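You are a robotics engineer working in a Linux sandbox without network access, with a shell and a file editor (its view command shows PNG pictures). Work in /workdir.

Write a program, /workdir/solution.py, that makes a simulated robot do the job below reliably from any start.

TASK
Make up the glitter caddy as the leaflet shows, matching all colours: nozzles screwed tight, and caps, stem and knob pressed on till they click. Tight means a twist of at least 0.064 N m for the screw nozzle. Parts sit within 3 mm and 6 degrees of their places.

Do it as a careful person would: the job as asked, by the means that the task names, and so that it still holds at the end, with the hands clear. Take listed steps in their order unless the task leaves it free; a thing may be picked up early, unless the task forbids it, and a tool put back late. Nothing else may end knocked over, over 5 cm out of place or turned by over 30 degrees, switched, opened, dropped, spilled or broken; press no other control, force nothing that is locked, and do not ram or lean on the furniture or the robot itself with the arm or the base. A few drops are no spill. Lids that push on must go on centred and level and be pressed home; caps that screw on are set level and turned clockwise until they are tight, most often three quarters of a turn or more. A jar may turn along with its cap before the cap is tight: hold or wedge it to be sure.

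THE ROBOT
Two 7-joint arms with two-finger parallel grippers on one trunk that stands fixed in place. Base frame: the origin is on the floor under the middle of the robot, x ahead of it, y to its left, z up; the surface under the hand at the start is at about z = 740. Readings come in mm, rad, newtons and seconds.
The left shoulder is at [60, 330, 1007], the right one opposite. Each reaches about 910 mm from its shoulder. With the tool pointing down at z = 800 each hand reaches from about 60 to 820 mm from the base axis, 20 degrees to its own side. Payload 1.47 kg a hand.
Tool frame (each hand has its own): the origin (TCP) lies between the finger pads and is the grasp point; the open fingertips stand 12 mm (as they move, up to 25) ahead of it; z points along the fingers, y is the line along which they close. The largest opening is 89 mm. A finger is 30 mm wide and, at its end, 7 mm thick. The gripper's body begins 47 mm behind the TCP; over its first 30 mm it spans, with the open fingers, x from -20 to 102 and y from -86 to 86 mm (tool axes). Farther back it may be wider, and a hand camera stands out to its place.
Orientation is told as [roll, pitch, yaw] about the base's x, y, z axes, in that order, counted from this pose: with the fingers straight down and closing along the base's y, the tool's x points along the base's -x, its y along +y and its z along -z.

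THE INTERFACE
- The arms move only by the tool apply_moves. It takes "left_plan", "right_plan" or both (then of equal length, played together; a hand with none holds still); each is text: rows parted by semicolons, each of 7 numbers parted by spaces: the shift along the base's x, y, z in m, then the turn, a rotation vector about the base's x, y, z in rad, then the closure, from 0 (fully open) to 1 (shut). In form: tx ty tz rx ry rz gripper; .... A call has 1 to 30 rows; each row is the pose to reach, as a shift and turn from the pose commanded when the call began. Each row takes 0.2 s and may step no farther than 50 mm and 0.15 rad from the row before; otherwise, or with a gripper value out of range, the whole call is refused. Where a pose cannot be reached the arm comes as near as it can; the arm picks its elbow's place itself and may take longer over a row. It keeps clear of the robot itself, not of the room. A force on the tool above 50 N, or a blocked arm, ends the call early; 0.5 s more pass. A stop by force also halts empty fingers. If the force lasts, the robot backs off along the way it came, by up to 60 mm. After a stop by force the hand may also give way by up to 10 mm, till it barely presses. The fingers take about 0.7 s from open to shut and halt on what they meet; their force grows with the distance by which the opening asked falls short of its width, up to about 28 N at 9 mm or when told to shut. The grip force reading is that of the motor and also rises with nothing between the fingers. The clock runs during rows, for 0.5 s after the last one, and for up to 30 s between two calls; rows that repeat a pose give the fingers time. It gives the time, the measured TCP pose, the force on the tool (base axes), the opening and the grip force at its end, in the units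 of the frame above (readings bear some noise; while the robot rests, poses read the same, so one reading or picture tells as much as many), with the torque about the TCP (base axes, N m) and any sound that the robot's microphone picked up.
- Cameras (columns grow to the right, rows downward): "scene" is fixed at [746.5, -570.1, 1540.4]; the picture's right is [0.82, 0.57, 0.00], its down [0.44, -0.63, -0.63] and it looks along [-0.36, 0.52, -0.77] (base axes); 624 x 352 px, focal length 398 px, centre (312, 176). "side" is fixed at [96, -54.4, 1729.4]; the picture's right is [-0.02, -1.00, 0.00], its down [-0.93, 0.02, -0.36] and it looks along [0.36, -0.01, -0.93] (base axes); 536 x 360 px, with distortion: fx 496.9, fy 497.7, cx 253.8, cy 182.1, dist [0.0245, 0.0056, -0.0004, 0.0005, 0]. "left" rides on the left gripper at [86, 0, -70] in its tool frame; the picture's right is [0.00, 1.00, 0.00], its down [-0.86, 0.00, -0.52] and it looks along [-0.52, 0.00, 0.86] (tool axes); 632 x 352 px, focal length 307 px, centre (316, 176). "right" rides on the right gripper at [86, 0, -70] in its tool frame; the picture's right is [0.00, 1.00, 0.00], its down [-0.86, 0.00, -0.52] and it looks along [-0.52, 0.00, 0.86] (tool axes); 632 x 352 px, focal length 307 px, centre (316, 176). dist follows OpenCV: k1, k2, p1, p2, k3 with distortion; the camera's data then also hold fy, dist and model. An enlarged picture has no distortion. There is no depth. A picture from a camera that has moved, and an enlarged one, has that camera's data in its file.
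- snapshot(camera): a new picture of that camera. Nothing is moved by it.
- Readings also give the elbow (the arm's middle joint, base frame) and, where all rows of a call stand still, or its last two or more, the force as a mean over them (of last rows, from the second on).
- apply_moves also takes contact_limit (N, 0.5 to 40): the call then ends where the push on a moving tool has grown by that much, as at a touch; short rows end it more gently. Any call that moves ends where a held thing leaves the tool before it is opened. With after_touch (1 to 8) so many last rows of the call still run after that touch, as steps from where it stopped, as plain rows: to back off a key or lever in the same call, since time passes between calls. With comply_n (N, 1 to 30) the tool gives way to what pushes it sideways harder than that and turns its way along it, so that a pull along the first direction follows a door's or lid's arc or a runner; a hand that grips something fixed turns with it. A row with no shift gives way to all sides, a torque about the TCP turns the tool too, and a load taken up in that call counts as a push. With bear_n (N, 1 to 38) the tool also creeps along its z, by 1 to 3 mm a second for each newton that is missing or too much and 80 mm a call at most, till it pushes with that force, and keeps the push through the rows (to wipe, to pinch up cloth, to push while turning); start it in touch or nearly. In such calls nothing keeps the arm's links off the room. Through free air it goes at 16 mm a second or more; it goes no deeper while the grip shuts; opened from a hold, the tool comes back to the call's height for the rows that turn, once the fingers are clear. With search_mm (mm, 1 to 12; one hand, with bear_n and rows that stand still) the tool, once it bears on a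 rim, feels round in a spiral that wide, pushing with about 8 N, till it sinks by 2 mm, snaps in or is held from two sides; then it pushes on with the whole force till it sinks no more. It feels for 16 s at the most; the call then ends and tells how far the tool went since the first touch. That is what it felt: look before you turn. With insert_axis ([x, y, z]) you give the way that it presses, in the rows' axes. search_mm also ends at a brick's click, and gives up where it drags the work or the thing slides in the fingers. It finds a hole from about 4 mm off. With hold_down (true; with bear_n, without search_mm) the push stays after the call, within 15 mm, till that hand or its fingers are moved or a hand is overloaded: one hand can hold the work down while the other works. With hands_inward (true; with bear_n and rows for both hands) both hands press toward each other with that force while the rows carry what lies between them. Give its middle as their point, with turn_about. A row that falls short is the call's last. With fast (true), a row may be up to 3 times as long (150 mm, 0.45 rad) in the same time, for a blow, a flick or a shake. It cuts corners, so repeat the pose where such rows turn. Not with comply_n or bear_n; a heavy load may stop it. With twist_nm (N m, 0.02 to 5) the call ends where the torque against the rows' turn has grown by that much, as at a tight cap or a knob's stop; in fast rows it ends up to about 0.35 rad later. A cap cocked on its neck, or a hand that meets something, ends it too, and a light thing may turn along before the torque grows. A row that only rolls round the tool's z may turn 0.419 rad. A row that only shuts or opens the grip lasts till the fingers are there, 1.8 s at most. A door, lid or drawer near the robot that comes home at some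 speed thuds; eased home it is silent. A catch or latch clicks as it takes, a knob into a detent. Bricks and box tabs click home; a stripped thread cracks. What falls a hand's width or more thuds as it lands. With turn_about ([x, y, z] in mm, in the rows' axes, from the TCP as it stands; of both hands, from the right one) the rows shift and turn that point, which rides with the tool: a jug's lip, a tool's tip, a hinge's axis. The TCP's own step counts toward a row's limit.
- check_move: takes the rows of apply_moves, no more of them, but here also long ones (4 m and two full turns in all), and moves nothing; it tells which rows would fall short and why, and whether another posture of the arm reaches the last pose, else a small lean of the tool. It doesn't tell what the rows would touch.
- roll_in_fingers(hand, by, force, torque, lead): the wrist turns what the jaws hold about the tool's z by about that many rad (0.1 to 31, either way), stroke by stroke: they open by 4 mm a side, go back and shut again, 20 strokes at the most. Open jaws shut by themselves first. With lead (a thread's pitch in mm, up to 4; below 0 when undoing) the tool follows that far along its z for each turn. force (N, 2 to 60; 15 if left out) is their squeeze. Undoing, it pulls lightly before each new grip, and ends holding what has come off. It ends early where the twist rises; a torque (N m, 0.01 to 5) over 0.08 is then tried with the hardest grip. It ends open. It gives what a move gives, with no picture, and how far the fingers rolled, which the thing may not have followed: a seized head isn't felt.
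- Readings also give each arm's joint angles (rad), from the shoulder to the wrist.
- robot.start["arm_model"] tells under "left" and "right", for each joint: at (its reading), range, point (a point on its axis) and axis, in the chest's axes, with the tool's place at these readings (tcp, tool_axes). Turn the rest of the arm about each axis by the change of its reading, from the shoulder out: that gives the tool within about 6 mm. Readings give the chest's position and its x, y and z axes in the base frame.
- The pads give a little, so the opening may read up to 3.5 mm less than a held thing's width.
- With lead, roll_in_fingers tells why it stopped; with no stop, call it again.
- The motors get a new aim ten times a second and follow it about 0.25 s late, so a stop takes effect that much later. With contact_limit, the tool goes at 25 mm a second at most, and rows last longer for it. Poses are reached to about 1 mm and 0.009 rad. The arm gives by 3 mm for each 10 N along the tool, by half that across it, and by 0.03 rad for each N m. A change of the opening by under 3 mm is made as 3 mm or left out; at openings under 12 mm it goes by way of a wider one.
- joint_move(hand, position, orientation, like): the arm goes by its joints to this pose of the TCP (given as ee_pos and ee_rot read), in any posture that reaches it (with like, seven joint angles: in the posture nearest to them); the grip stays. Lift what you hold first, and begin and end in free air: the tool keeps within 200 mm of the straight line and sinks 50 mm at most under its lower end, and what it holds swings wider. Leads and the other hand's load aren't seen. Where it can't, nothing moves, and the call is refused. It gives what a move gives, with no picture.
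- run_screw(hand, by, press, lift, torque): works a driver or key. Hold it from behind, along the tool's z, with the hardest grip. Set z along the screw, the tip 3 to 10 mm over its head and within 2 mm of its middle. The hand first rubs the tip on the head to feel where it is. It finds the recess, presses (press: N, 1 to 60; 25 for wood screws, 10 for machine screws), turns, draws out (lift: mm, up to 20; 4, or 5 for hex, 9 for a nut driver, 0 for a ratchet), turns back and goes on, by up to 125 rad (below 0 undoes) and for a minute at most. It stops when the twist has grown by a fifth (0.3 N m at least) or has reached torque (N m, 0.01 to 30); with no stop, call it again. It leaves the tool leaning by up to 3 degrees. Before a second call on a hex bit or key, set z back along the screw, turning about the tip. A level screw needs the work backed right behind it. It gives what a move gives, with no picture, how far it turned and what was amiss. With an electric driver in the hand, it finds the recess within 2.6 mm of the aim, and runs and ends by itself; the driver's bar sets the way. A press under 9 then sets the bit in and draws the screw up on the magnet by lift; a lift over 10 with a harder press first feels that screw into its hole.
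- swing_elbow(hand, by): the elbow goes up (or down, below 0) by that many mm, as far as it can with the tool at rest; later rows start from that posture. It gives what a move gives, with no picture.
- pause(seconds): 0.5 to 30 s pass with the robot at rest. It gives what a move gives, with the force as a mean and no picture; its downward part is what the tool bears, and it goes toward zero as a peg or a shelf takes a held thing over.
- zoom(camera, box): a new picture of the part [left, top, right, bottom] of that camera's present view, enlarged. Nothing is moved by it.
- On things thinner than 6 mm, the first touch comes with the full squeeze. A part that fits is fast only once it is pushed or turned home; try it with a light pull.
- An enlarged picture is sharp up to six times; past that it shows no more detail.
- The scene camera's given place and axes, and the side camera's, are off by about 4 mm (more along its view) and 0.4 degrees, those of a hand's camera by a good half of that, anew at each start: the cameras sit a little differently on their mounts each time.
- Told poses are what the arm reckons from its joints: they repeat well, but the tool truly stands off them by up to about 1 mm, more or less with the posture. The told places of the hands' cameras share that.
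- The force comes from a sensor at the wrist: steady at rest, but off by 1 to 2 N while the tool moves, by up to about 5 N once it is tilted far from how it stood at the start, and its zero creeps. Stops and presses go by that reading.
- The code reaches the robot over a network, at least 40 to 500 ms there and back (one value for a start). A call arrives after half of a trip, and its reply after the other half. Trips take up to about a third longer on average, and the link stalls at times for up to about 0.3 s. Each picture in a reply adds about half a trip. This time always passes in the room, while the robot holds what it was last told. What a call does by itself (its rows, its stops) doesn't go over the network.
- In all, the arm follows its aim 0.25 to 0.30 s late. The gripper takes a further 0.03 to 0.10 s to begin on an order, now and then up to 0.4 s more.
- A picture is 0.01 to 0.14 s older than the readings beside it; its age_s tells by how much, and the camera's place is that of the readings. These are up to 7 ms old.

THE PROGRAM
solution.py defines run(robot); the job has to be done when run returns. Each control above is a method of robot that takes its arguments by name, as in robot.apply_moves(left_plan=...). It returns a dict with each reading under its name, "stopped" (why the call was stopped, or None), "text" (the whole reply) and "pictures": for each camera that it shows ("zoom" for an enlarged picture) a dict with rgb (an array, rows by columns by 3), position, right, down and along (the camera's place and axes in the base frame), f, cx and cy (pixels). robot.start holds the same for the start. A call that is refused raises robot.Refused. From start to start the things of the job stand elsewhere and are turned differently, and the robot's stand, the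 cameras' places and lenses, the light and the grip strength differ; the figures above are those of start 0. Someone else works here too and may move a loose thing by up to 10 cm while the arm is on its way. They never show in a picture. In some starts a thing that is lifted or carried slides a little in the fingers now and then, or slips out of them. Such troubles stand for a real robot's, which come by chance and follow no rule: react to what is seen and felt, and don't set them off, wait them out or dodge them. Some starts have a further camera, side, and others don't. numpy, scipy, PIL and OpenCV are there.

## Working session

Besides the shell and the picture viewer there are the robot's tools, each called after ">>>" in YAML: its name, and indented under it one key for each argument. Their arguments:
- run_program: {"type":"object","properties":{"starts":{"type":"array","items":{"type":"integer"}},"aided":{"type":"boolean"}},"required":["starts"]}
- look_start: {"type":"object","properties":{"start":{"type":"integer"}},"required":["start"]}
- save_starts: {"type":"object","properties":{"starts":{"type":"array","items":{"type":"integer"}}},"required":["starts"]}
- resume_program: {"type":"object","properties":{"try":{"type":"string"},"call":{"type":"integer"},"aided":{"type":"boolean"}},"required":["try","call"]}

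Start 0 reads:
time_s: 0.0
left_ee_pos: [443.6, 132.4, 1058.9]
left_ee_rot: [-0.002, 0.0, 0.0]
left_contact_force: [0.0, 0.0, 0.0]
left_ft_torque: [0.0, 0.0, 0.0]
left_width: 88.9
left_finger_force: 0.1
left_joint angles: [1.03, -0.188, -0.503, 1.953, -0.093, 1.354, -2.587]
left_elbow: [76.9, 350.9, 1302.9]
right_ee_pos: [381.2, -262.0, 1091.9]
right_ee_rot: [-0.002, 0.002, 0.0]
right_contact_force: [0.0, 0.0, 0.0]
right_ft_torque: [0.0, 0.0, 0.0]
right_width: 88.9
right_finger_force: 0.1
right_joint angles: [1.297, -0.759, -0.703, 2.124, -0.463, 1.639, -2.429]
right_elbow: [46.0, -505.0, 1247.1]
chest position: [-0.2, 0.0, 1007.0]
chest axes: [[1.0, 0.0004, 0.0], [-0.0004, 1.0, 0.0], [0.0, 0.0, 1.0]]
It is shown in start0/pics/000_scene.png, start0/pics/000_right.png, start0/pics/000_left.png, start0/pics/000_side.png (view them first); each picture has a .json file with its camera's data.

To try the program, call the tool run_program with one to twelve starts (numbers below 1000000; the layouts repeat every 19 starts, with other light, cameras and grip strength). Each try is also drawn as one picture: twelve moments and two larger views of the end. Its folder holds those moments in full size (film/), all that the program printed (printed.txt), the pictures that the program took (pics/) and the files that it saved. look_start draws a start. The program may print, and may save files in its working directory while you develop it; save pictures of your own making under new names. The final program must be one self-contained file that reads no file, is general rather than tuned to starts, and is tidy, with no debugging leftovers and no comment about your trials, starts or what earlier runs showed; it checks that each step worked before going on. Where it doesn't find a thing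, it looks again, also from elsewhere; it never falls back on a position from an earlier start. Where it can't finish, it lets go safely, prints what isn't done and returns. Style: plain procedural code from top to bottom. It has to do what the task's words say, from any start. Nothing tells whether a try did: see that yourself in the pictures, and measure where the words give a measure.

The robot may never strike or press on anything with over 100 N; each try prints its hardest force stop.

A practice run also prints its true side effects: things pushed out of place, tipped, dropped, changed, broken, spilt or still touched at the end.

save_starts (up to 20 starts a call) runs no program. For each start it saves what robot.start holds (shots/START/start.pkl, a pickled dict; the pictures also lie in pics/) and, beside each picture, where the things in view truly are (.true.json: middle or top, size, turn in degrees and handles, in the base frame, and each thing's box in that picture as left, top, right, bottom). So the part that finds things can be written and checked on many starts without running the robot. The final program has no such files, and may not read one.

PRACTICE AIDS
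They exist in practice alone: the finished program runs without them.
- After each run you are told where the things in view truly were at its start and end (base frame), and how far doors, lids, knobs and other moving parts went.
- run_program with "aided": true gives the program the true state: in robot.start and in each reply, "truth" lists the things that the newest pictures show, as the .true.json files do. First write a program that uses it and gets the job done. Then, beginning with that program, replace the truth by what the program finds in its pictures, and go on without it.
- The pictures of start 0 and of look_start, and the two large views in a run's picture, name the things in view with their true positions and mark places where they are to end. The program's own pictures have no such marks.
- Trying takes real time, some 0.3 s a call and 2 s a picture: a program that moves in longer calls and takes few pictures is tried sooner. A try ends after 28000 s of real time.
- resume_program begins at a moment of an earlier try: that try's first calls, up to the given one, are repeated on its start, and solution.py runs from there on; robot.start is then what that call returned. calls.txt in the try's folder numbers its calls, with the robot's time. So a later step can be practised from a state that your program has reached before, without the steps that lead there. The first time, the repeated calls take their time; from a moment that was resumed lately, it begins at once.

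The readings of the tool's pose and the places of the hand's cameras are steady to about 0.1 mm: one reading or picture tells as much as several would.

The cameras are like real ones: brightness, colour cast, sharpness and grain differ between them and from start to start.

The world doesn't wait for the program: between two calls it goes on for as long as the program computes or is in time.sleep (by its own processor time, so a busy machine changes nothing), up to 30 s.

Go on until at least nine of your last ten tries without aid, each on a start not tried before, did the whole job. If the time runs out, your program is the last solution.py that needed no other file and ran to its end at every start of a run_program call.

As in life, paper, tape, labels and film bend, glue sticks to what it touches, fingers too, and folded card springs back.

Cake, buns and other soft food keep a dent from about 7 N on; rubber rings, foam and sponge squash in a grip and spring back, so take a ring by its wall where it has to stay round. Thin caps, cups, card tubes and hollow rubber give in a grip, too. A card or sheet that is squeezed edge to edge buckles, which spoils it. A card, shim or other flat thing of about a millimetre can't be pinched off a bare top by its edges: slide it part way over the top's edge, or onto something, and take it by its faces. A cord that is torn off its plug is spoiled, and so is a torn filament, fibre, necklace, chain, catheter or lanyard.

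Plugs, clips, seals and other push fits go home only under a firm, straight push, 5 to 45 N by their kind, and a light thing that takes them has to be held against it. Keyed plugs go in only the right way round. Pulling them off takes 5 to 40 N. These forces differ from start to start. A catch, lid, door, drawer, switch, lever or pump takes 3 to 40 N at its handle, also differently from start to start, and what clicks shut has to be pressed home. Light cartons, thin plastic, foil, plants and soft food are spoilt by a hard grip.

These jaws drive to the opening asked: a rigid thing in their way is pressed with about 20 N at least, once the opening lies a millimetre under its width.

```bash
cd /workdir; ls -laR . | head -50; cat start0/pics/*.json
```

```text
.:
total 16
drwxr-xr-x  4 agent agent 4096 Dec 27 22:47 .
drwxr-xr-x 22 root  root  4096 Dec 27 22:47 ..
drwxr-xr-x  2 agent agent 4096 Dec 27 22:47 pics
drwxr-xr-x  3 agent agent 4096 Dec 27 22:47 start0

./pics:
total 8
drwxr-xr-x 2 agent agent 4096 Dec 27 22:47 .
drwxr-xr-x 4 agent agent 4096 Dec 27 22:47 ..

./start0:
total 12
drwxr-xr-x 3 agent agent 4096 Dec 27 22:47 .
drwxr-xr-x 4 agent agent 4096 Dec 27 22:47 ..
drwxr-xr-x 2 agent agent 4096 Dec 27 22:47 pics

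./start0/pics:
total 1276
drwxr-xr-x 2 agent agent   4096 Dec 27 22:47 .
drwxr-xr-x 3 agent agent   4096 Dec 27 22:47 ..
-rw-r--r-- 1 agent agent    192 Jan  1  1970 000_left.json
-rw-r--r-- 1 agent agent 299251 Jan  1  1970 000_left.png
-rw-r--r-- 1 agent agent    193 Jan  1  1970 000_right.json
-rw-r--r-- 1 agent agent 285355 Jan  1  1970 000_right.png
-rw-r--r-- 1 agent agent    196 Jan  1  1970 000_scene.json
-rw-r--r-- 1 agent agent 387261 Jan  1  1970 000_scene.png
-rw-r--r-- 1 agent agent    273 Jan  1  1970 000_side.json
-rw-r--r-- 1 agent agent 300829 Jan  1  1970 000_side.png
{"position": [357.9, 132.4, 1129.2], "right": [0.0003, 1.0, -0.0005], "down": [0.8553, -0.0, 0.5181], "along": [0.5181, -0.0006, -0.8553], "f": 307.3, "cx": 316.0, "cy": 176.0, "age_s": 0.039}{"position": [295.9, -262.1, 1161.5], "right": [0.0005, 1.0, -0.0011], "down": [0.856, 0.0001, 0.5171], "along": [0.5171, -0.0011, -0.856], "f": 307.3, "cx": 316.0, "cy": 176.0, "age_s": 0.045}{"position": [746.5, -570.1, 1540.4], "right": [0.8207, 0.5714, 0.0], "down": [0.4419, -0.6348, -0.6338], "along": [-0.3622, 0.5202, -0.7735], "f": 398.4, "cx": 312.0, "cy": 176.0, "age_s": 0.093}{"position": [96.0, -54.4, 1729.4], "right": [-0.0193, -0.9998, 0.0], "down": [-0.9342, 0.018, -0.3562], "along": [0.3561, -0.0069, -0.9344], "f": 496.9, "cx": 253.8, "cy": 182.1, "fy": 497.7, "dist": [0.0245, 0.0056, -0.0004, 0.0005, 0], "model": "radial", "age_s": 0.071}
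```

View /workdir/start0/pics/000_scene.png

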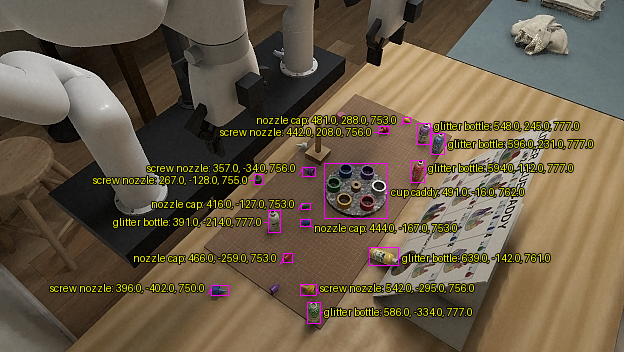

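View /workdir/start0/pics/000_right.png

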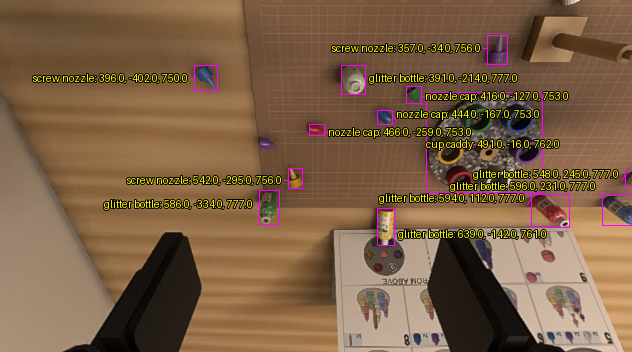

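View /workdir/start0/pics/000_left.png

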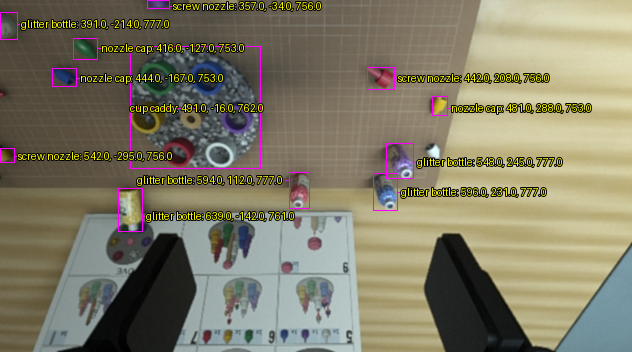

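View /workdir/start0/pics/000_side.png

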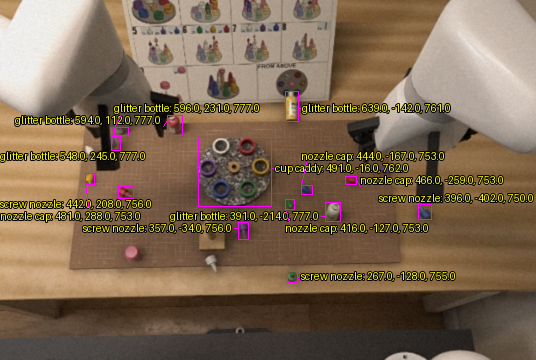

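>>> save_starts:
  starts: [0,1,2,3,4,5,6,7,8,9,10,11,12,13,14,15,16,17,18]

```text
shots/0: start.pkl, pics/000_scene.true.json, pics/000_right.true.json, pics/000_left.true.json, pics/000_side.true.json
shots/1: start.pkl, pics/000_scene.true.json, pics/000_right.true.json, pics/000_left.true.json, pics/000_side.true.json
shots/2: start.pkl, pics/000_scene.true.json, pics/000_right.true.json, pics/000_left.true.json, pics/000_side.true.json
shots/3: start.pkl, pics/000_scene.true.json, pics/000_right.true.json, pics/000_left.true.json, pics/000_side.true.json
shots/4: start.pkl, pics/000_scene.true.json, pics/000_right.true.json, pics/000_left.true.json, pics/000_side.true.json
shots/5: start.pkl, pics/000_scene.true.json, pics/000_right.true.json, pics/000_left.true.json, pics/000_side.true.json
shots/6: start.pkl, pics/000_scene.true.json, pics/000_right.true.json, pics/000_left.true.json, pics/000_side.true.json
shots/7: start.pkl, pics/000_scene.true.json, pics/000_right.true.json, pics/000_left.true.json, pics/000_side.true.json
shots/8: start.pkl, pics/000_scene.true.json, pics/000_right.true.json, pics/000_left.true.json, pics/000_side.true.json
shots/9: start.pkl, pics/000_scene.true.json, pics/000_right.true.json, pics/000_left.true.json, pics/000_side.true.json
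shots/10: start.pkl, pics/000_scene.true.json, pics/000_right.true.json, pics/000_left.true.json, pics/000_side.true.json
shots/11: start.pkl, pics/000_scene.true.json, pics/000_right.true.json, pics/000_left.true.json, pics/000_side.true.json
shots/12: start.pkl, pics/000_scene.true.json, pics/000_right.true.json, pics/000_left.true.json, pics/000_side.true.json
shots/13: start.pkl, pics/000_scene.true.json, pics/000_right.true.json, pics/000_left.true.json, pics/000_side.true.json
shots/14: start.pkl, pics/000_scene.true.json, pics/000_right.true.json, pics/000_left.true.json, pics/000_side.true.json
shots/15: start.pkl, pics/000_scene.true.json, pics/000_right.true.json, pics/000_left.true.json, pics/000_side.true.json
shots/16: start.pkl, pics/000_scene.true.json, pics/000_right.true.json, pics/000_left.true.json, pics/000_side.true.json
shots/17: start.pkl, pics/000_scene.true.json, pics/000_right.true.json, pics/000_left.true.json, pics/000_side.true.json
shots/18: start.pkl, pics/000_scene.true.json, pics/000_right.true.json, pics/000_left.true.json, pics/000_side.true.json
```

```bash
cd /workdir; nproc; free -g; python3 -V; python3 -c "import numpy, scipy, cv2, PIL; print(numpy.__version__, scipy.__version__, cv2.__version__, PIL.__version__)"; pip list 2>/dev/null | head -60
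```

```text
2
               total        used        free      shared  buff/cache   available
Mem:               3           0           3           0           0           3
Swap:              0           0           0
Python 3.13.15
2.3.5 1.16.1 4.12.0 12.3.0
```

```bash
cd /workdir; ls -R shots/0; cat shots/0/pics/000_scene.true.json; echo; python3 -c "
import pickle
d=pickle.load(open('shots/0/start.pkl','rb'))
for k,v in d.items():
    if k=='pictures':
        for c,p in v.items(): print(c,{a:(b if a!='rgb' else b.shape) for a,b in p.items()})
    else: print(k,repr(v))
"
```

```text
shots/0:
pics
start.pkl

shots/0/pics:
000_left.json
000_left.png
000_left.true.json
000_right.json
000_right.png
000_right.true.json
000_scene.json
000_scene.png
000_scene.true.json
000_side.json
000_side.png
000_side.true.json
{"time_s": 0.0, "things": [{"name": "cup caddy", "centre": [491.0, -16.0, 762.0], "size": [156.0, 156.0, 32.0], "yaw": -90.0, "tilt": 0, "foot_top_z": [746.0, 778.0], "box": [324, 163, 387, 218]}, {"name": "glitter bottle", "centre": [594.0, 112.0, 777.0], "size": [25.0, 25.0, 63.0], "yaw": -176.0, "tilt": 0, "foot_top_z": [746.0, 809.0], "box": [411, 160, 424, 182]}, {"name": "glitter bottle", "centre": [639.0, -142.0, 761.0], "size": [25.0, 25.0, 63.0], "yaw": -38.0, "tilt": 72, "foot_top_z": [737.0, 785.0], "box": [369, 247, 398, 265]}, {"name": "glitter bottle", "centre": [586.0, -334.0, 777.0], "size": [25.0, 25.0, 63.0], "yaw": -15.0, "tilt": 0, "foot_top_z": [746.0, 809.0], "box": [307, 302, 320, 323]}, {"name": "glitter bottle", "centre": [596.0, 231.0, 777.0], "size": [25.0, 25.0, 63.0], "yaw": -152.0, "tilt": 0, "foot_top_z": [746.0, 809.0], "box": [431, 133, 444, 154]}, {"name": "glitter bottle", "centre": [548.0, 245.0, 777.0], "size": [25.0, 25.0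, 63.0], "yaw": 23.0, "tilt": 0, "foot_top_z": [746.0, 809.0], "box": [417, 123, 430, 144]}, {"name": "glitter bottle", "centre": [391.0, -214.0, 777.0], "size": [25.0, 25.0, 63.0], "yaw": 105.0, "tilt": 0, "foot_top_z": [746.0, 809.0], "box": [268, 210, 280, 232]}, {"name": "screw nozzle", "centre": [442.0, 208.0, 756.0], "size": [19.0, 19.0, 31.0], "yaw": 49.0, "tilt": 90, "foot_top_z": [746.0, 765.0], "box": [378, 126, 389, 133]}, {"name": "nozzle cap", "centre": [466.0, -259.0, 753.0], "size": [15.0, 15.0, 21.0], "yaw": 42.0, "tilt": 90, "foot_top_z": [746.0, 761.0], "box": [283, 253, 292, 262]}, {"name": "screw nozzle", "centre": [542.0, -295.0, 756.0], "size": [19.0, 19.0, 31.0], "yaw": 11.0, "tilt": 90, "foot_top_z": [746.0, 765.0], "box": [300, 284, 316, 295]}, {"name": "nozzle cap", "centre": [481.0, 288.0, 753.0], "size": [15.0, 15.0, 21.0], "yaw": -3.0, "tilt": 90, "foot_top_z": [746.0, 761.0], "box": [403, 117, 410, 123]}, {"name": "screw nozzle", "centre": [267.0, -128.0, 755.0], "size": [19.0, 19.0, 31.0], "yaw": -151.0, "tilt": 0, "foot_top_z": [740.0, 771.0], "box": [254, 174, 262, 184]}, {"name": "nozzle cap", "centre": [416.0, -127.0, 753.0], "size": [15.0, 15.0, 21.0], "yaw": 14.0, "tilt": 90, "foot_top_z": [746.0, 761.0], "box": [301, 203, 310, 209]}, {"name": "screw nozzle", "centre": [396.0, -402.0, 750.0], "size": [19.0, 19.0, 31.0], "yaw": 120.0, "tilt": 90, "foot_top_z": [738.0, 761.0], "box": [211, 285, 228, 295]}, {"name": "nozzle cap", "centre": [444.0, -167.0, 753.0], "size": [15.0, 15.0, 21.0], "yaw": -99.0, "tilt": 90, "foot_top_z": [746.0, 761.0], "box": [300, 219, 310, 226]}, {"name": "screw nozzle", "centre": [357.0, -34.0, 756.0], "size": [19.0, 19.0, 31.0], "yaw": 5.0, "tilt": 90, "foot_top_z": [746.0, 765.0], "box": [302, 167, 315, 176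]}]}
stopped None
text 'time_s: 0.0\nleft_ee_pos: [443.6, 132.4, 1058.9]\nleft_ee_rot: [-0.002, 0.0, 0.0]\nleft_contact_force: [0.0, 0.0, 0.0]\nleft_ft_torque: [0.0, 0.0, 0.0]\nleft_width: 88.9\nleft_finger_force: 0.1\nleft_joint angles: [1.03, -0.188, -0.503, 1.953, -0.093, 1.354, -2.587]\nleft_elbow: [76.9, 350.9, 1302.9]\nright_ee_pos: [381.2, -262.0, 1091.9]\nright_ee_rot: [-0.002, 0.002, 0.0]\nright_contact_force: [0.0, 0.0, 0.0]\nright_ft_torque: [0.0, 0.0, 0.0]\nright_width: 88.9\nright_finger_force: 0.1\nright_joint angles: [1.297, -0.759, -0.703, 2.124, -0.463, 1.639, -2.429]\nright_elbow: [46.0, -505.0, 1247.1]\nchest position: [-0.2, 0.0, 1007.0]\nchest axes: [[1.0, 0.0004, 0.0], [-0.0004, 1.0, 0.0], [0.0, 0.0, 1.0]]'
time_s 0.0
left_ee_pos [443.6, 132.4, 1058.9]
left_ee_rot [-0.002, 0.0, 0.0]
left_contact_force [0.0, 0.0, 0.0]
left_ft_torque [0.0, 0.0, 0.0]
left_width 88.9
left_finger_force 0.1
left_joint angles [1.03, -0.188, -0.503, 1.953, -0.093, 1.354, -2.587]
left_elbow [76.9, 350.9, 1302.9]
right_ee_pos [381.2, -262.0, 1091.9]
right_ee_rot [-0.002, 0.002, 0.0]
right_contact_force [0.0, 0.0, 0.0]
right_ft_torque [0.0, 0.0, 0.0]
right_width 88.9
right_finger_force 0.1
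right_joint angles [1.297, -0.759, -0.703, 2.124, -0.463, 1.639, -2.429]
right_elbow [46.0, -505.0, 1247.1]
chest position [-0.2, 0.0, 1007.0]
chest axes [[1.0, 0.0004, 0.0], [-0.0004, 1.0, 0.0], [0.0, 0.0, 1.0]]
scene {'position': array([ 746.5, -570.1, 1540.4]), 'right': array([0.8207, 0.5714, 0.    ]), 'down': array([ 0.4419, -0.6348, -0.6338]), 'along': array([-0.3622,  0.5202, -0.7735]), 'f': 398.4, 'cx': 312.0, 'cy': 176.0, 'age_s': 0.093, 'rgb': (352, 624, 3)}
right {'position': array([ 295.9, -262.1, 1161.5]), 'right': array([ 5.0e-04,  1.0e+00, -1.1e-03]), 'down': array([8.560e-01, 1.000e-04, 5.171e-01]), 'along': array([ 0.5171, -0.0011, -0.856 ]), 'f': 307.3, 'cx': 316.0, 'cy': 176.0, 'age_s': 0.045, 'rgb': (352, 632, 3)}
left {'position': array([ 357.9,  132.4, 1129.2]), 'right': array([ 3.e-04,  1.e+00, -5.e-04]), 'down': array([ 0.8553, -0.    ,  0.5181]), 'along': array([ 5.181e-01, -6.000e-04, -8.553e-01]), 'f': 307.3, 'cx': 316.0, 'cy': 176.0, 'age_s': 0.039, 'rgb': (352, 632, 3)}
side {'position': array([  96. ,  -54.4, 1729.4]), 'right': array([-0.0193, -0.9998,  0.    ]), 'down': array([-0.9342,  0.018 , -0.3562]), 'along': array([ 0.3561, -0.0069, -0.9344]), 'f': 496.9, 'cx': 253.8, 'cy': 182.1, 'fy': 497.7, 'dist': array([ 0.0245,  0.0056, -0.0004,  0.0005,  0.    ]), 'model': 'radial', 'age_s': 0.071, 'rgb': (360, 536, 3)}
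arm_model {'left': {'at': [1.03027, -0.18867, -0.50283, 1.95267, -0.09198, 1.35438, -2.58658], 'range': [[-3.05433, 3.05433], [-2.02458, 2.05949], [-3.05433, 3.05433], [-0.05236, 3.15905], [-3.05433, 3.05433], [-1.65806, 3.10669], [-3.05433, 3.05433]], 'point': [[60.0, 330.0, 0.0], [60.0, 330.0, 0.0], [31.7, 377.1, 287.8], [76.7, 351.4, 296.4], [378.9, 172.6, 298.6], [378.9, 172.6, 298.6], [443.5, 132.4, 201.7]], 'axis': [[0.0, 0.0, -1.0], [0.8574, 0.5146, 0.0], [0.0965, -0.1608, -0.9823], [0.5077, 0.8568, -0.0904], [-0.8304, 0.5146, 0.2136], [0.5266, 0.8501, -0.0006], [-0.0006, 0.0011, 1.0]], 'slides': [False, False, False, False, False, False, False], 'tcp': [443.6, 132.3, 51.9], 'tool_axes': [[-1.0, -0.0005, -0.0006], [-0.0005, 1.0, -0.0011], [0.0006, -0.0011, -1.0]]}, 'right': {'at': [1.29678, -0.75904, -0.70354, 2.12372, -0.46338, 1.63852, -2.42897], 'range': [[-3.05433, 3.05433], [-2.02458, 2.05949], [-3.05433, 3.05433], [-0.05236, 3.15905], [-3.05433, 3.05433], [-1.65806, 3.10669], [-3.05433, 3.05433]], 'point': [[60.0, -330.0, 0.0], [60.0, -330.0, 0.0], [5.4, -524.1, 212.6], [46.0, -505.4, 240.1], [323.8, -311.1, 331.8], [323.8, -311.1, 331.8], [381.2, -261.6, 234.7]], 'axis': [[0.0, 0.0, 1.0], [-0.9627, 0.2706, 0.0], [-0.1863, -0.6625, 0.7255], [-0.6071, 0.6582, 0.4452], [0.7552, 0.6522, 0.0657], [-0.6536, 0.7569, -0.0009], [-0.0009, -0.002, -1.0]], 'slides': [False, False, False, False, False, False, False], 'tcp': [381.1, -261.9, 84.9], 'tool_axes': [[-1.0, 0.0003, 0.0009], [0.0003, 1.0, -0.002], [-0.0009, -0.002, -1.0]]}}
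```

```bash
cd /workdir; mkdir -p v; cat > mont.py <<'E'
import sys, cv2, numpy as np
def mont(files, cols, out, scale=1, labels=None):
    ims=[cv2.imread(f) if isinstance(f,str) else f for f in files]
    if scale!=1: ims=[cv2.resize(i,None,fx=scale,fy=scale,interpolation=cv2.INTER_CUBIC if scale>1 else cv2.INTER_AREA) for i in ims]
    h=max(i.shape[0] for i in ims); w=max(i.shape[1] for i in ims)
    rows=(len(ims)+cols-1)//cols
    M=np.zeros((rows*h,cols*w,3),np.uint8)
    for k,i in enumerate(ims):
        i=i.copy()
        lab=labels[k] if labels else (files[k][-28:] if isinstance(files[k],str) else str(k))
        cv2.putText(i,lab,(3,12),0,0.4,(0,255,255),1)
        M[k//cols*h:k//cols*h+i.shape[0],k%cols*w:k%cols*w+i.shape[1]]=i
    cv2.imwrite(out,M)
if __name__=='__main__':
    mont(sys.argv[4:],int(sys.argv[2]),sys.argv[1],float(sys.argv[3]))
E
python3 mont.py v/a.png 3 1 $(for i in 0 1 2 3 4 5 6 7 8; do echo shots/$i/pics/000_scene.png; done)
python3 mont.py v/b.png 3 1 $(for i in 9 10 11 12 13 14 15 16 17 18; do echo shots/$i/pics/000_scene.png; done)
python3 - <<'E'
import json,glob
for s in range(19):
    T={}
    for f in glob.glob(f'shots/{s}/pics/*.true.json'):
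        for t in json.load(open(f))['things']:
            T[(t['name'],tuple(t['centre']))]=t
    print('start',s, len(T))
    if s<3:
      for k in sorted(T):
        t=T[k]; print('  ',t['name'],t['centre'],t['size'],t['yaw'],t['tilt'],t['foot_top_z'], {a:b for a,b in t.items() if a not in('name','centre','size','yaw','tilt','foot_top_z','box')})
E
```

```text
start 0 16
   cup caddy [491.0, -16.0, 762.0] [156.0, 156.0, 32.0] -90.0 0 [746.0, 778.0] {}
   glitter bottle [391.0, -214.0, 777.0] [25.0, 25.0, 63.0] 105.0 0 [746.0, 809.0] {}
   glitter bottle [548.0, 245.0, 777.0] [25.0, 25.0, 63.0] 23.0 0 [746.0, 809.0] {}
   glitter bottle [586.0, -334.0, 777.0] [25.0, 25.0, 63.0] -15.0 0 [746.0, 809.0] {}
   glitter bottle [594.0, 112.0, 777.0] [25.0, 25.0, 63.0] -176.0 0 [746.0, 809.0] {}
   glitter bottle [596.0, 231.0, 777.0] [25.0, 25.0, 63.0] -152.0 0 [746.0, 809.0] {}
   glitter bottle [639.0, -142.0, 761.0] [25.0, 25.0, 63.0] -38.0 72 [737.0, 785.0] {}
   nozzle cap [416.0, -127.0, 753.0] [15.0, 15.0, 21.0] 14.0 90 [746.0, 761.0] {}
   nozzle cap [444.0, -167.0, 753.0] [15.0, 15.0, 21.0] -99.0 90 [746.0, 761.0] {}
   nozzle cap [466.0, -259.0, 753.0] [15.0, 15.0, 21.0] 42.0 90 [746.0, 761.0] {}
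   nozzle cap [481.0, 288.0, 753.0] [15.0, 15.0, 21.0] -3.0 90 [746.0, 761.0] {}
   screw nozzle [267.0, -128.0, 755.0] [19.0, 19.0, 31.0] -151.0 0 [740.0, 771.0] {}
   screw nozzle [357.0, -34.0, 756.0] [19.0, 19.0, 31.0] 5.0 90 [746.0, 765.0] {}
   screw nozzle [396.0, -402.0, 750.0] [19.0, 19.0, 31.0] 120.0 90 [738.0, 761.0] {}
   screw nozzle [442.0, 208.0, 756.0] [19.0, 19.0, 31.0] 49.0 90 [746.0, 765.0] {}
   screw nozzle [542.0, -295.0, 756.0] [19.0, 19.0, 31.0] 11.0 90 [746.0, 765.0] {}
start 1 16
   cup caddy [436.0, 123.0, 762.0] [156.0, 156.0, 32.0] 20.0 0 [746.0, 778.0] {}
   glitter bottle [305.0, -113.0, 777.0] [25.0, 25.0, 63.0] 16.0 0 [746.0, 809.0] {}
   glitter bottle [436.0, -62.0, 777.0] [25.0, 25.0, 63.0] -107.0 0 [746.0, 809.0] {}
   glitter bottle [449.0, 424.0, 777.0] [25.0, 25.0, 63.0] 141.0 0 [746.0, 809.0] {}
   glitter bottle [588.0, 53.0, 761.0] [25.0, 25.0, 63.0] 68.0 73 [735.0, 787.0] {}
   glitter bottle [588.0, 296.0, 761.0] [25.0, 25.0, 63.0] 114.0 73 [735.0, 787.0] {}
   glitter bottle [589.0, 234.0, 761.0] [25.0, 25.0, 63.0] -97.0 72 [737.0, 785.0] {}
   nozzle cap [268.0, 395.0, 753.0] [15.0, 15.0, 21.0] 62.0 90 [743.0, 763.0] {}
   nozzle cap [314.0, 133.0, 753.0] [15.0, 15.0, 21.0] 45.0 90 [743.0, 763.0] {}
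   nozzle cap [412.0, 339.0, 753.0] [15.0, 15.0, 21.0] 45.0 90 [743.0, 763.0] {}
   nozzle cap [453.0, -207.0, 747.0] [15.0, 15.0, 21.0] 34.0 90 [740.0, 755.0] {}
   screw nozzle [251.0, -98.0, 756.0] [19.0, 19.0, 31.0] 96.0 90 [744.0, 767.0] {}
   screw nozzle [257.0, 257.0, 756.0] [19.0, 19.0, 31.0] 30.0 90 [744.0, 767.0] {}
   screw nozzle [279.0, 439.0, 756.0] [19.0, 19.0, 31.0] -13.0 90 [744.0, 767.0] {}
   screw nozzle [356.0, -129.0, 756.0] [19.0, 19.0, 31.0] 49.0 90 [744.0, 767.0] {}
   screw nozzle [532.0, -237.0, 750.0] [19.0, 19.0, 31.0] 108.0 89 [736.0, 763.0] {}
start 2 16
   cup caddy [490.0, 90.0, 762.0] [156.0, 156.0, 32.0] -90.0 0 [746.0, 778.0] {}
   glitter bottle [495.0, 285.0, 777.0] [25.0, 25.0, 63.0] -101.0 0 [746.0, 809.0] {}
   glitter bottle [540.0, -291.0, 752.0] [25.0, 25.0, 63.0] 177.0 90 [735.0, 770.0] {}
   glitter bottle [592.0, -157.0, 777.0] [25.0, 25.0, 63.0] -149.0 0 [746.0, 809.0] {}
   glitter bottle [592.0, -89.0, 777.0] [25.0, 25.0, 63.0] -97.0 0 [746.0, 809.0] {}
   glitter bottle [601.0, 92.0, 777.0] [25.0, 25.0, 63.0] -62.0 0 [746.0, 809.0] {}
   glitter bottle [607.0, 238.0, 777.0] [25.0, 25.0, 63.0] 176.0 0 [746.0, 809.0] {}
   nozzle cap [304.0, -194.0, 753.0] [15.0, 15.0, 21.0] -76.0 90 [746.0, 761.0] {}
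   nozzle cap [326.0, 355.0, 753.0] [15.0, 15.0, 21.0] -61.0 90 [746.0, 761.0] {}
   nozzle cap [427.0, -215.0, 753.0] [15.0, 15.0, 21.0] -141.0 90 [746.0, 761.0] {}
   nozzle cap [577.0, 448.0, 747.0] [15.0, 15.0, 21.0] 125.0 90 [740.0, 755.0] {}
   screw nozzle [325.0, 211.0, 756.0] [19.0, 19.0, 31.0] 46.0 90 [746.0, 765.0] {}
   screw nozzle [327.0, -68.0, 756.0] [19.0, 19.0, 31.0] -16.0 90 [746.0, 765.0] {}
   screw nozzle [364.0, -105.0, 756.0] [19.0, 19.0, 31.0] -74.0 90 [746.0, 765.0] {}
   screw nozzle [406.0, 411.0, 756.0] [19.0, 19.0, 31.0] 46.0 90 [746.0, 765.0] {}
   screw nozzle [583.0, -205.0, 756.0] [19.0, 19.0, 31.0] 3.0 90 [746.0, 765.0] {}
start 3 16
start 4 16
start 5 16
start 6 16
start 7 16
start 8 16
start 9 16
start 10 16
start 11 16
start 12 16
start 13 16
start 14 16
start 15 16
start 16 16
start 17 16
start 18 16
```

View /workdir/v/a.png

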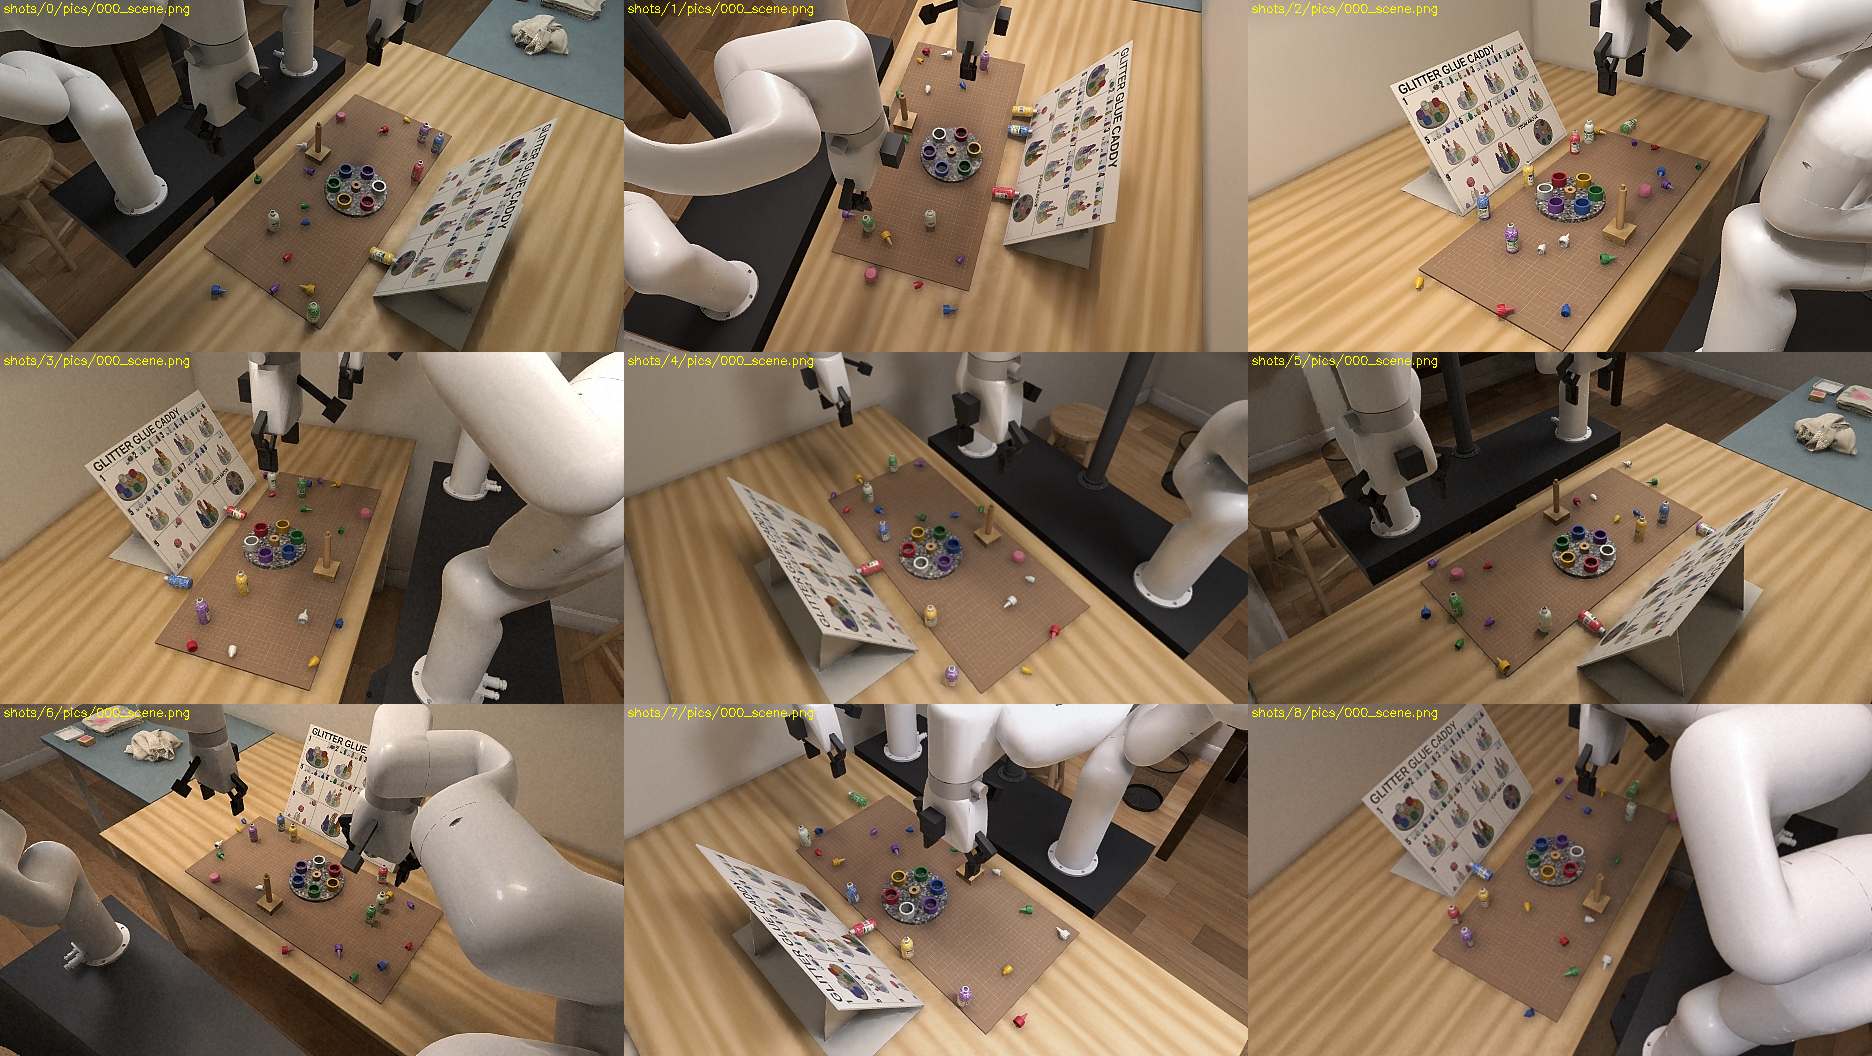

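View /workdir/v/b.png

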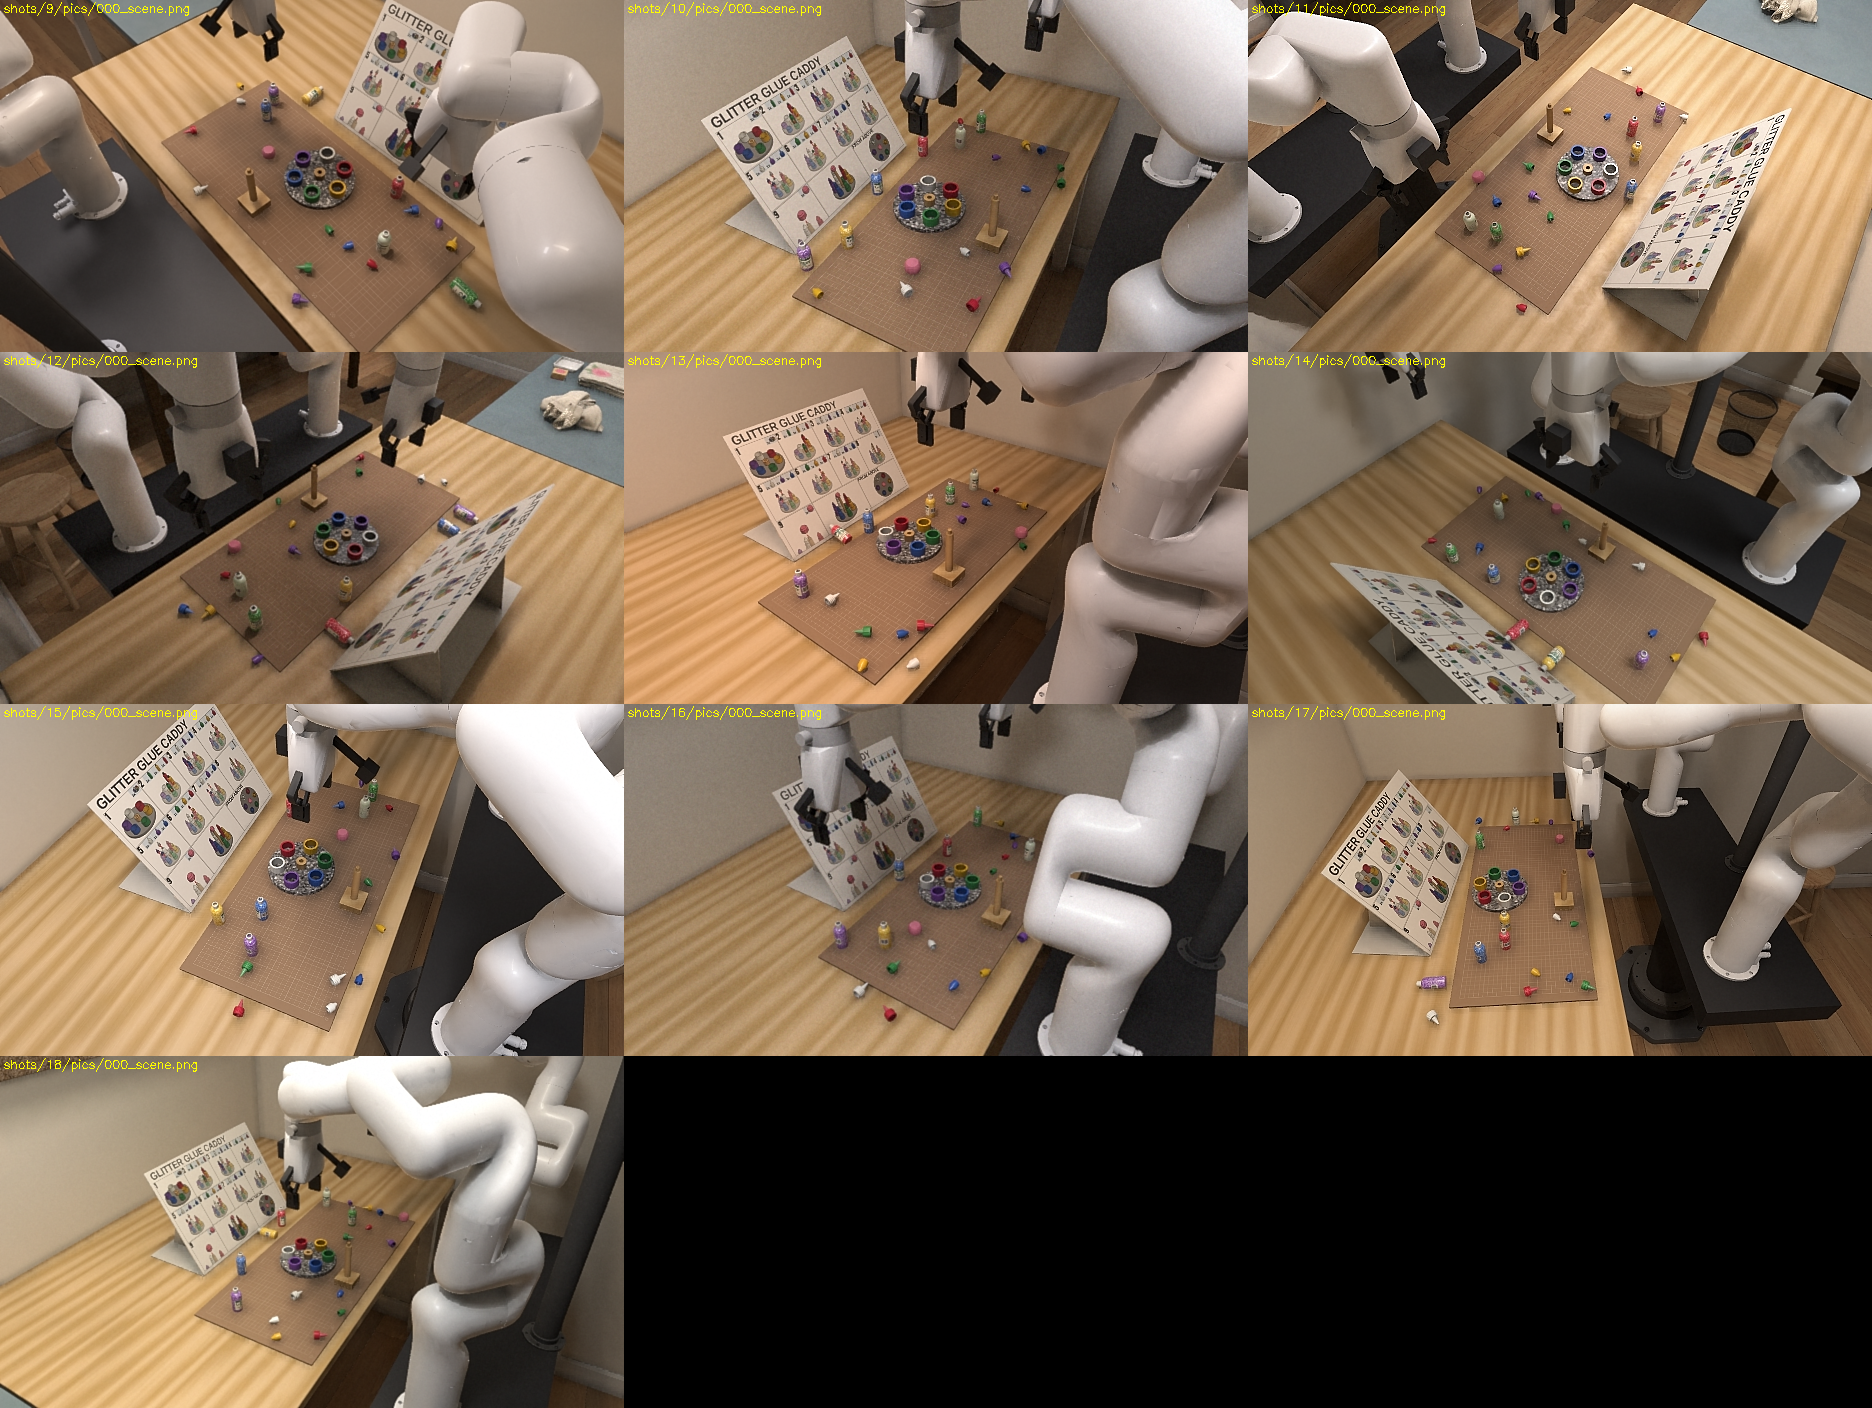

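```bash
cd /workdir; cat > solution.py <<'E'
import numpy as np
def run(robot):
    print(robot.start.keys())
    print([m for m in dir(robot) if not m.startswith('_')])
    print(robot.start.get('truth'))
    r=robot.zoom(camera='scene', box=[130,20,330,220])
    print(r['text']); print({k:(v.shape if hasattr(v,'shape') and k=='rgb' else v) for k,v in r['pictures']['zoom'].items()})
    r=robot.zoom(camera='scene', box=[140,50,240,140])
    r=robot.zoom(camera='scene', box=[210,30,320,120])
    r=robot.zoom(camera='scene', box=[160,110,260,210])
    r=robot.zoom(camera='scene', box=[230,90,330,190])
    r=robot.zoom(camera='scene', box=[270,160,400,250])
    print(r.get('truth'))
    r=robot.zoom(camera='left', box=[200,100,400,250])
    print(r['text']); print({k:(v.shape if hasattr(v,'shape') and k=='rgb' else v) for k,v in r['pictures']['zoom'].items()})
    r=robot.apply_moves(left_plan='0 0 0.01 0 0 0 0')
    print(r['text']); print(r.keys(), r['pictures'].keys())
E
```

```text
(no output)
```

>>> run_program:
  starts: [2]
  aided: true

```text
start 2: the program ran to its end; ended at 4 s after 8 calls; force stops 0; side effects: none; picture: runs/002_start2/film.png
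truly, at the start (base frame, mm): cup caddy middle [490.0, 90.0, 762.0], turned -90.0 degrees; glitter bottle middle [592.0, -89.0, 777.0], turned -97.0 degrees; glitter bottle middle [601.0, 92.0, 777.0], turned -62.0 degrees; glitter bottle middle [540.0, -291.0, 752.0], turned 177.0 degrees; glitter bottle middle [607.0, 238.0, 777.0], turned 176.0 degrees; glitter bottle middle [495.0, 285.0, 777.0], turned -101.0 degrees; glitter bottle middle [592.0, -157.0, 777.0], turned -149.0 degrees; screw nozzle middle [406.0, 411.0, 756.0], turned 46.0 degrees; nozzle cap middle [427.0, -215.0, 753.0], turned -141.0 degrees; screw nozzle middle [583.0, -205.0, 756.0], turned 3.0 degrees; nozzle cap middle [577.0, 448.0, 747.0], turned 125.0 degrees; screw nozzle middle [325.0, 211.0, 756.0], turned 46.0 degrees; nozzle cap middle [304.0, -194.0, 753.0], turned -76.0 degrees; screw nozzle middle [364.0, -105.0, 756.0], turned -74.0 degrees; nozzle cap middle [326.0, 355.0, 753.0], turned -61.0 degrees; screw nozzle middle [327.0, -68.0, 756.0], turned -16.0 degrees
truly, at the end (base frame, mm): cup caddy middle [490.0, 90.0, 762.0], turned -90.0 degrees; glitter bottle middle [592.0, -89.0, 777.0], turned -97.0 degrees; glitter bottle middle [601.0, 92.0, 777.0], turned -62.0 degrees; glitter bottle middle [540.0, -291.0, 752.0], turned 177.0 degrees; glitter bottle middle [607.0, 238.0, 777.0], turned 176.0 degrees; glitter bottle middle [495.0, 285.0, 777.0], turned -101.0 degrees; glitter bottle middle [592.0, -157.0, 777.0], turned -149.0 degrees; screw nozzle middle [406.0, 411.0, 756.0], turned 46.0 degrees; nozzle cap middle [427.0, -215.0, 753.0], turned -141.0 degrees; screw nozzle middle [583.0, -205.0, 756.0], turned 3.0 degrees; nozzle cap middle [577.0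, 448.0, 747.0], turned 125.0 degrees; screw nozzle middle [325.0, 211.0, 756.0], turned 46.0 degrees; nozzle cap middle [304.0, -194.0, 753.0], turned -76.0 degrees; screw nozzle middle [364.0, -105.0, 756.0], turned -74.0 degrees; nozzle cap middle [326.0, 355.0, 753.0], turned -61.0 degrees; screw nozzle middle [327.0, -68.0, 756.0], turned -16.0 degrees
': 'screw nozzle', 'centre': [583.0, -205.0, 756.0], 'size': [19.0, 19.0, 31.0], 'yaw': 3.0, 'tilt': 90, 'foot_top_z': [746.0, 765.0]}, {'name': 'nozzle cap', 'centre': [577.0, 448.0, 747.0], 'size': [15.0, 15.0, 21.0], 'yaw': 125.0, 'tilt': 90, 'foot_top_z': [740.0, 755.0]}, {'name': 'screw nozzle', 'centre': [325.0, 211.0, 756.0], 'size': [19.0, 19.0, 31.0], 'yaw': 46.0, 'tilt': 90, 'foot_top_z': [746.0, 765.0]}, {'name': 'nozzle cap', 'centre': [304.0, -194.0, 753.0], 'size': [15.0, 15.0, 21.0], 'yaw': -76.0, 'tilt': 90, 'foot_top_z': [746.0, 761.0]}, {'name': 'screw nozzle', 'centre': [364.0, -105.0, 756.0], 'size': [19.0, 19.0, 31.0], 'yaw': -74.0, 'tilt': 90, 'foot_top_z': [746.0, 765.0]}, {'name': 'nozzle cap', 'centre': [326.0, 355.0, 753.0], 'size': [15.0, 15.0, 21.0], 'yaw': -61.0, 'tilt': 90, 'foot_top_z': [746.0, 761.0]}, {'name': 'screw nozzle', 'centre': [327.0, -68.0, 756.0], 'size': [19.0, 19.0, 31.0], 'yaw': -16.0, 'tilt': 90, 'foot_top_z': [746.0, 765.0]}]
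2.35 times; it has an f, cx and cy of its own
{'position': array([ 290.1,  112.8, 1135.8]), 'right': array([ 0.0042,  1.    , -0.0013]), 'down': array([ 0.8575, -0.0029,  0.5146]), 'along': array([ 0.5146, -0.0033, -0.8575]), 'f': 721.1, 'cx': 353.5, 'cy': 178.3, 'age_s': 0.128, 'rgb': (352, 632, 3)}
time_s: 3.5
left_ee_pos: [375.1, 112.3, 1075.5]
left_ee_rot: [-0.002, 0.0, -0.005]
left_contact_force: [-0.1, 0.1, -0.2]
left_ft_torque: [-0.01, -0.02, 0.0]
left_width: 88.8
left_finger_force: 0.0
left_joint angles: [1.061, -0.354, -0.377, 2.056, -0.127, 1.417, -2.421]
left_elbow: [50.0, 388.0, 1299.0]
right_ee_pos: [542.8, -344.1, 1031.7]
right_ee_rot: [-0.005, -0.002, 0.005]
right_contact_force: [0.0, 0.1, 0.0]
right_ft_torque: [-0.01, 0.0, 0.0]
right_width: 88.8
right_finger_force: 0.0
right_joint angles: [-1.768, -0.49, 1.468, 1.815, 0.492, 1.4, 2.733]
right_elbow: [137.0, -209.9, 1268.0]
left joints allow a turn about the tool's z of: [0.698, -5.76]
chest position: [-0.2, 0.0, 1006.9]
chest axes: [[1.0, 0.0, 0.0], [0.0, 1.0, 0.0], [0.0, 0.0, 1.0]]
dict_keys(['stopped', 'text', 'time_s', 'left_ee_pos', 'left_ee_rot', 'left_contact_force', 'left_ft_torque', 'left_width', 'left_finger_force', 'left_joint angles', 'left_elbow', 'right_ee_pos', 'right_ee_rot', 'right_contact_force', 'right_ft_torque', 'right_width', 'right_finger_force', 'right_joint angles', 'right_elbow', "left joints allow a turn about the tool's z of", 'chest position', 'chest axes', 'truth', 'pictures']) dict_keys([])
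```

```bash
cd /workdir; ls -R runs/002_start2; cat runs/002_start2/calls.txt; head -c 1500 runs/002_start2/printed.txt; python3 mont.py v/a.png 2 1.5 runs/002_start2/pics/*zoom*.png
```

```text
runs/002_start2:
calls.txt
film
film.png
pics
printed.txt
solution.py

runs/002_start2/film:
00_0s.png
01_0s.png
02_0s.png
03_0s.png
04_0s.png
05_0s.png
06_4s.png
07_4s.png
08_4s.png
09_4s.png
10_4s.png
11_4s.png

runs/002_start2/pics:
000_left.json
000_left.png
000_right.json
000_right.png
000_scene.json
000_scene.png
000_side.json
000_side.png
001_zoom.json
001_zoom.png
002_zoom.json
002_zoom.png
003_zoom.json
003_zoom.png
004_zoom.json
004_zoom.png
005_zoom.json
005_zoom.png
006_zoom.json
006_zoom.png
007_zoom.json
007_zoom.png
1 0.2 s zoom
2 0.5 s zoom
3 0.9 s zoom
4 1.3 s zoom
5 1.6 s zoom
6 2.0 s zoom
7 2.4 s zoom
8 3.5 s apply_moves
dict_keys(['stopped', 'text', 'time_s', 'left_ee_pos', 'left_ee_rot', 'left_contact_force', 'left_ft_torque', 'left_width', 'left_finger_force', 'left_joint angles', 'left_elbow', 'right_ee_pos', 'right_ee_rot', 'right_contact_force', 'right_ft_torque', 'right_width', 'right_finger_force', 'right_joint angles', 'right_elbow', 'chest position', 'chest axes', 'truth', 'pictures', 'arm_model'])
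['Refused', 'start']
[{'name': 'cup caddy', 'centre': [490.0, 90.0, 762.0], 'size': [156.0, 156.0, 32.0], 'yaw': -90.0, 'tilt': 0, 'foot_top_z': [746.0, 778.0]}, {'name': 'glitter bottle', 'centre': [592.0, -89.0, 777.0], 'size': [25.0, 25.0, 63.0], 'yaw': -97.0, 'tilt': 0, 'foot_top_z': [746.0, 809.0]}, {'name': 'glitter bottle', 'centre': [601.0, 92.0, 777.0], 'size': [25.0, 25.0, 63.0], 'yaw': -62.0, 'tilt': 0, 'foot_top_z': [746.0, 809.0]}, {'name': 'glitter bottle', 'centre': [540.0, -291.0, 752.0], 'size': [25.0, 25.0, 63.0], 'yaw': 177.0, 'tilt': 90, 'foot_top_z': [735.0, 770.0]}, {'name': 'glitter bottle', 'centre': [607.0, 238.0, 777.0], 'size': [25.0, 25.0, 63.0], 'yaw': 176.0, 'tilt': 0, 'foot_top_z': [746.0, 809.0]}, {'name': 'glitter bottle', 'centre': [495.0, 285.0, 777.0], 'size': [25.0, 25.0, 63.0], 'yaw': -101.0, 'tilt': 0, 'foot_top_z': [746.0, 809.0]}, {'name': 'glitter bottle', 'centre': [592.0, -157.0, 777.0], 'size': [25.0, 25.0, 63.0], 'yaw': -149.0, 'tilt': 0, 'foot_top_z': [746.0, 809.0]}, {'name': 'screw nozzle', 'centre': [406.0, 411.0, 756.0], 'size': [19.0, 19
```

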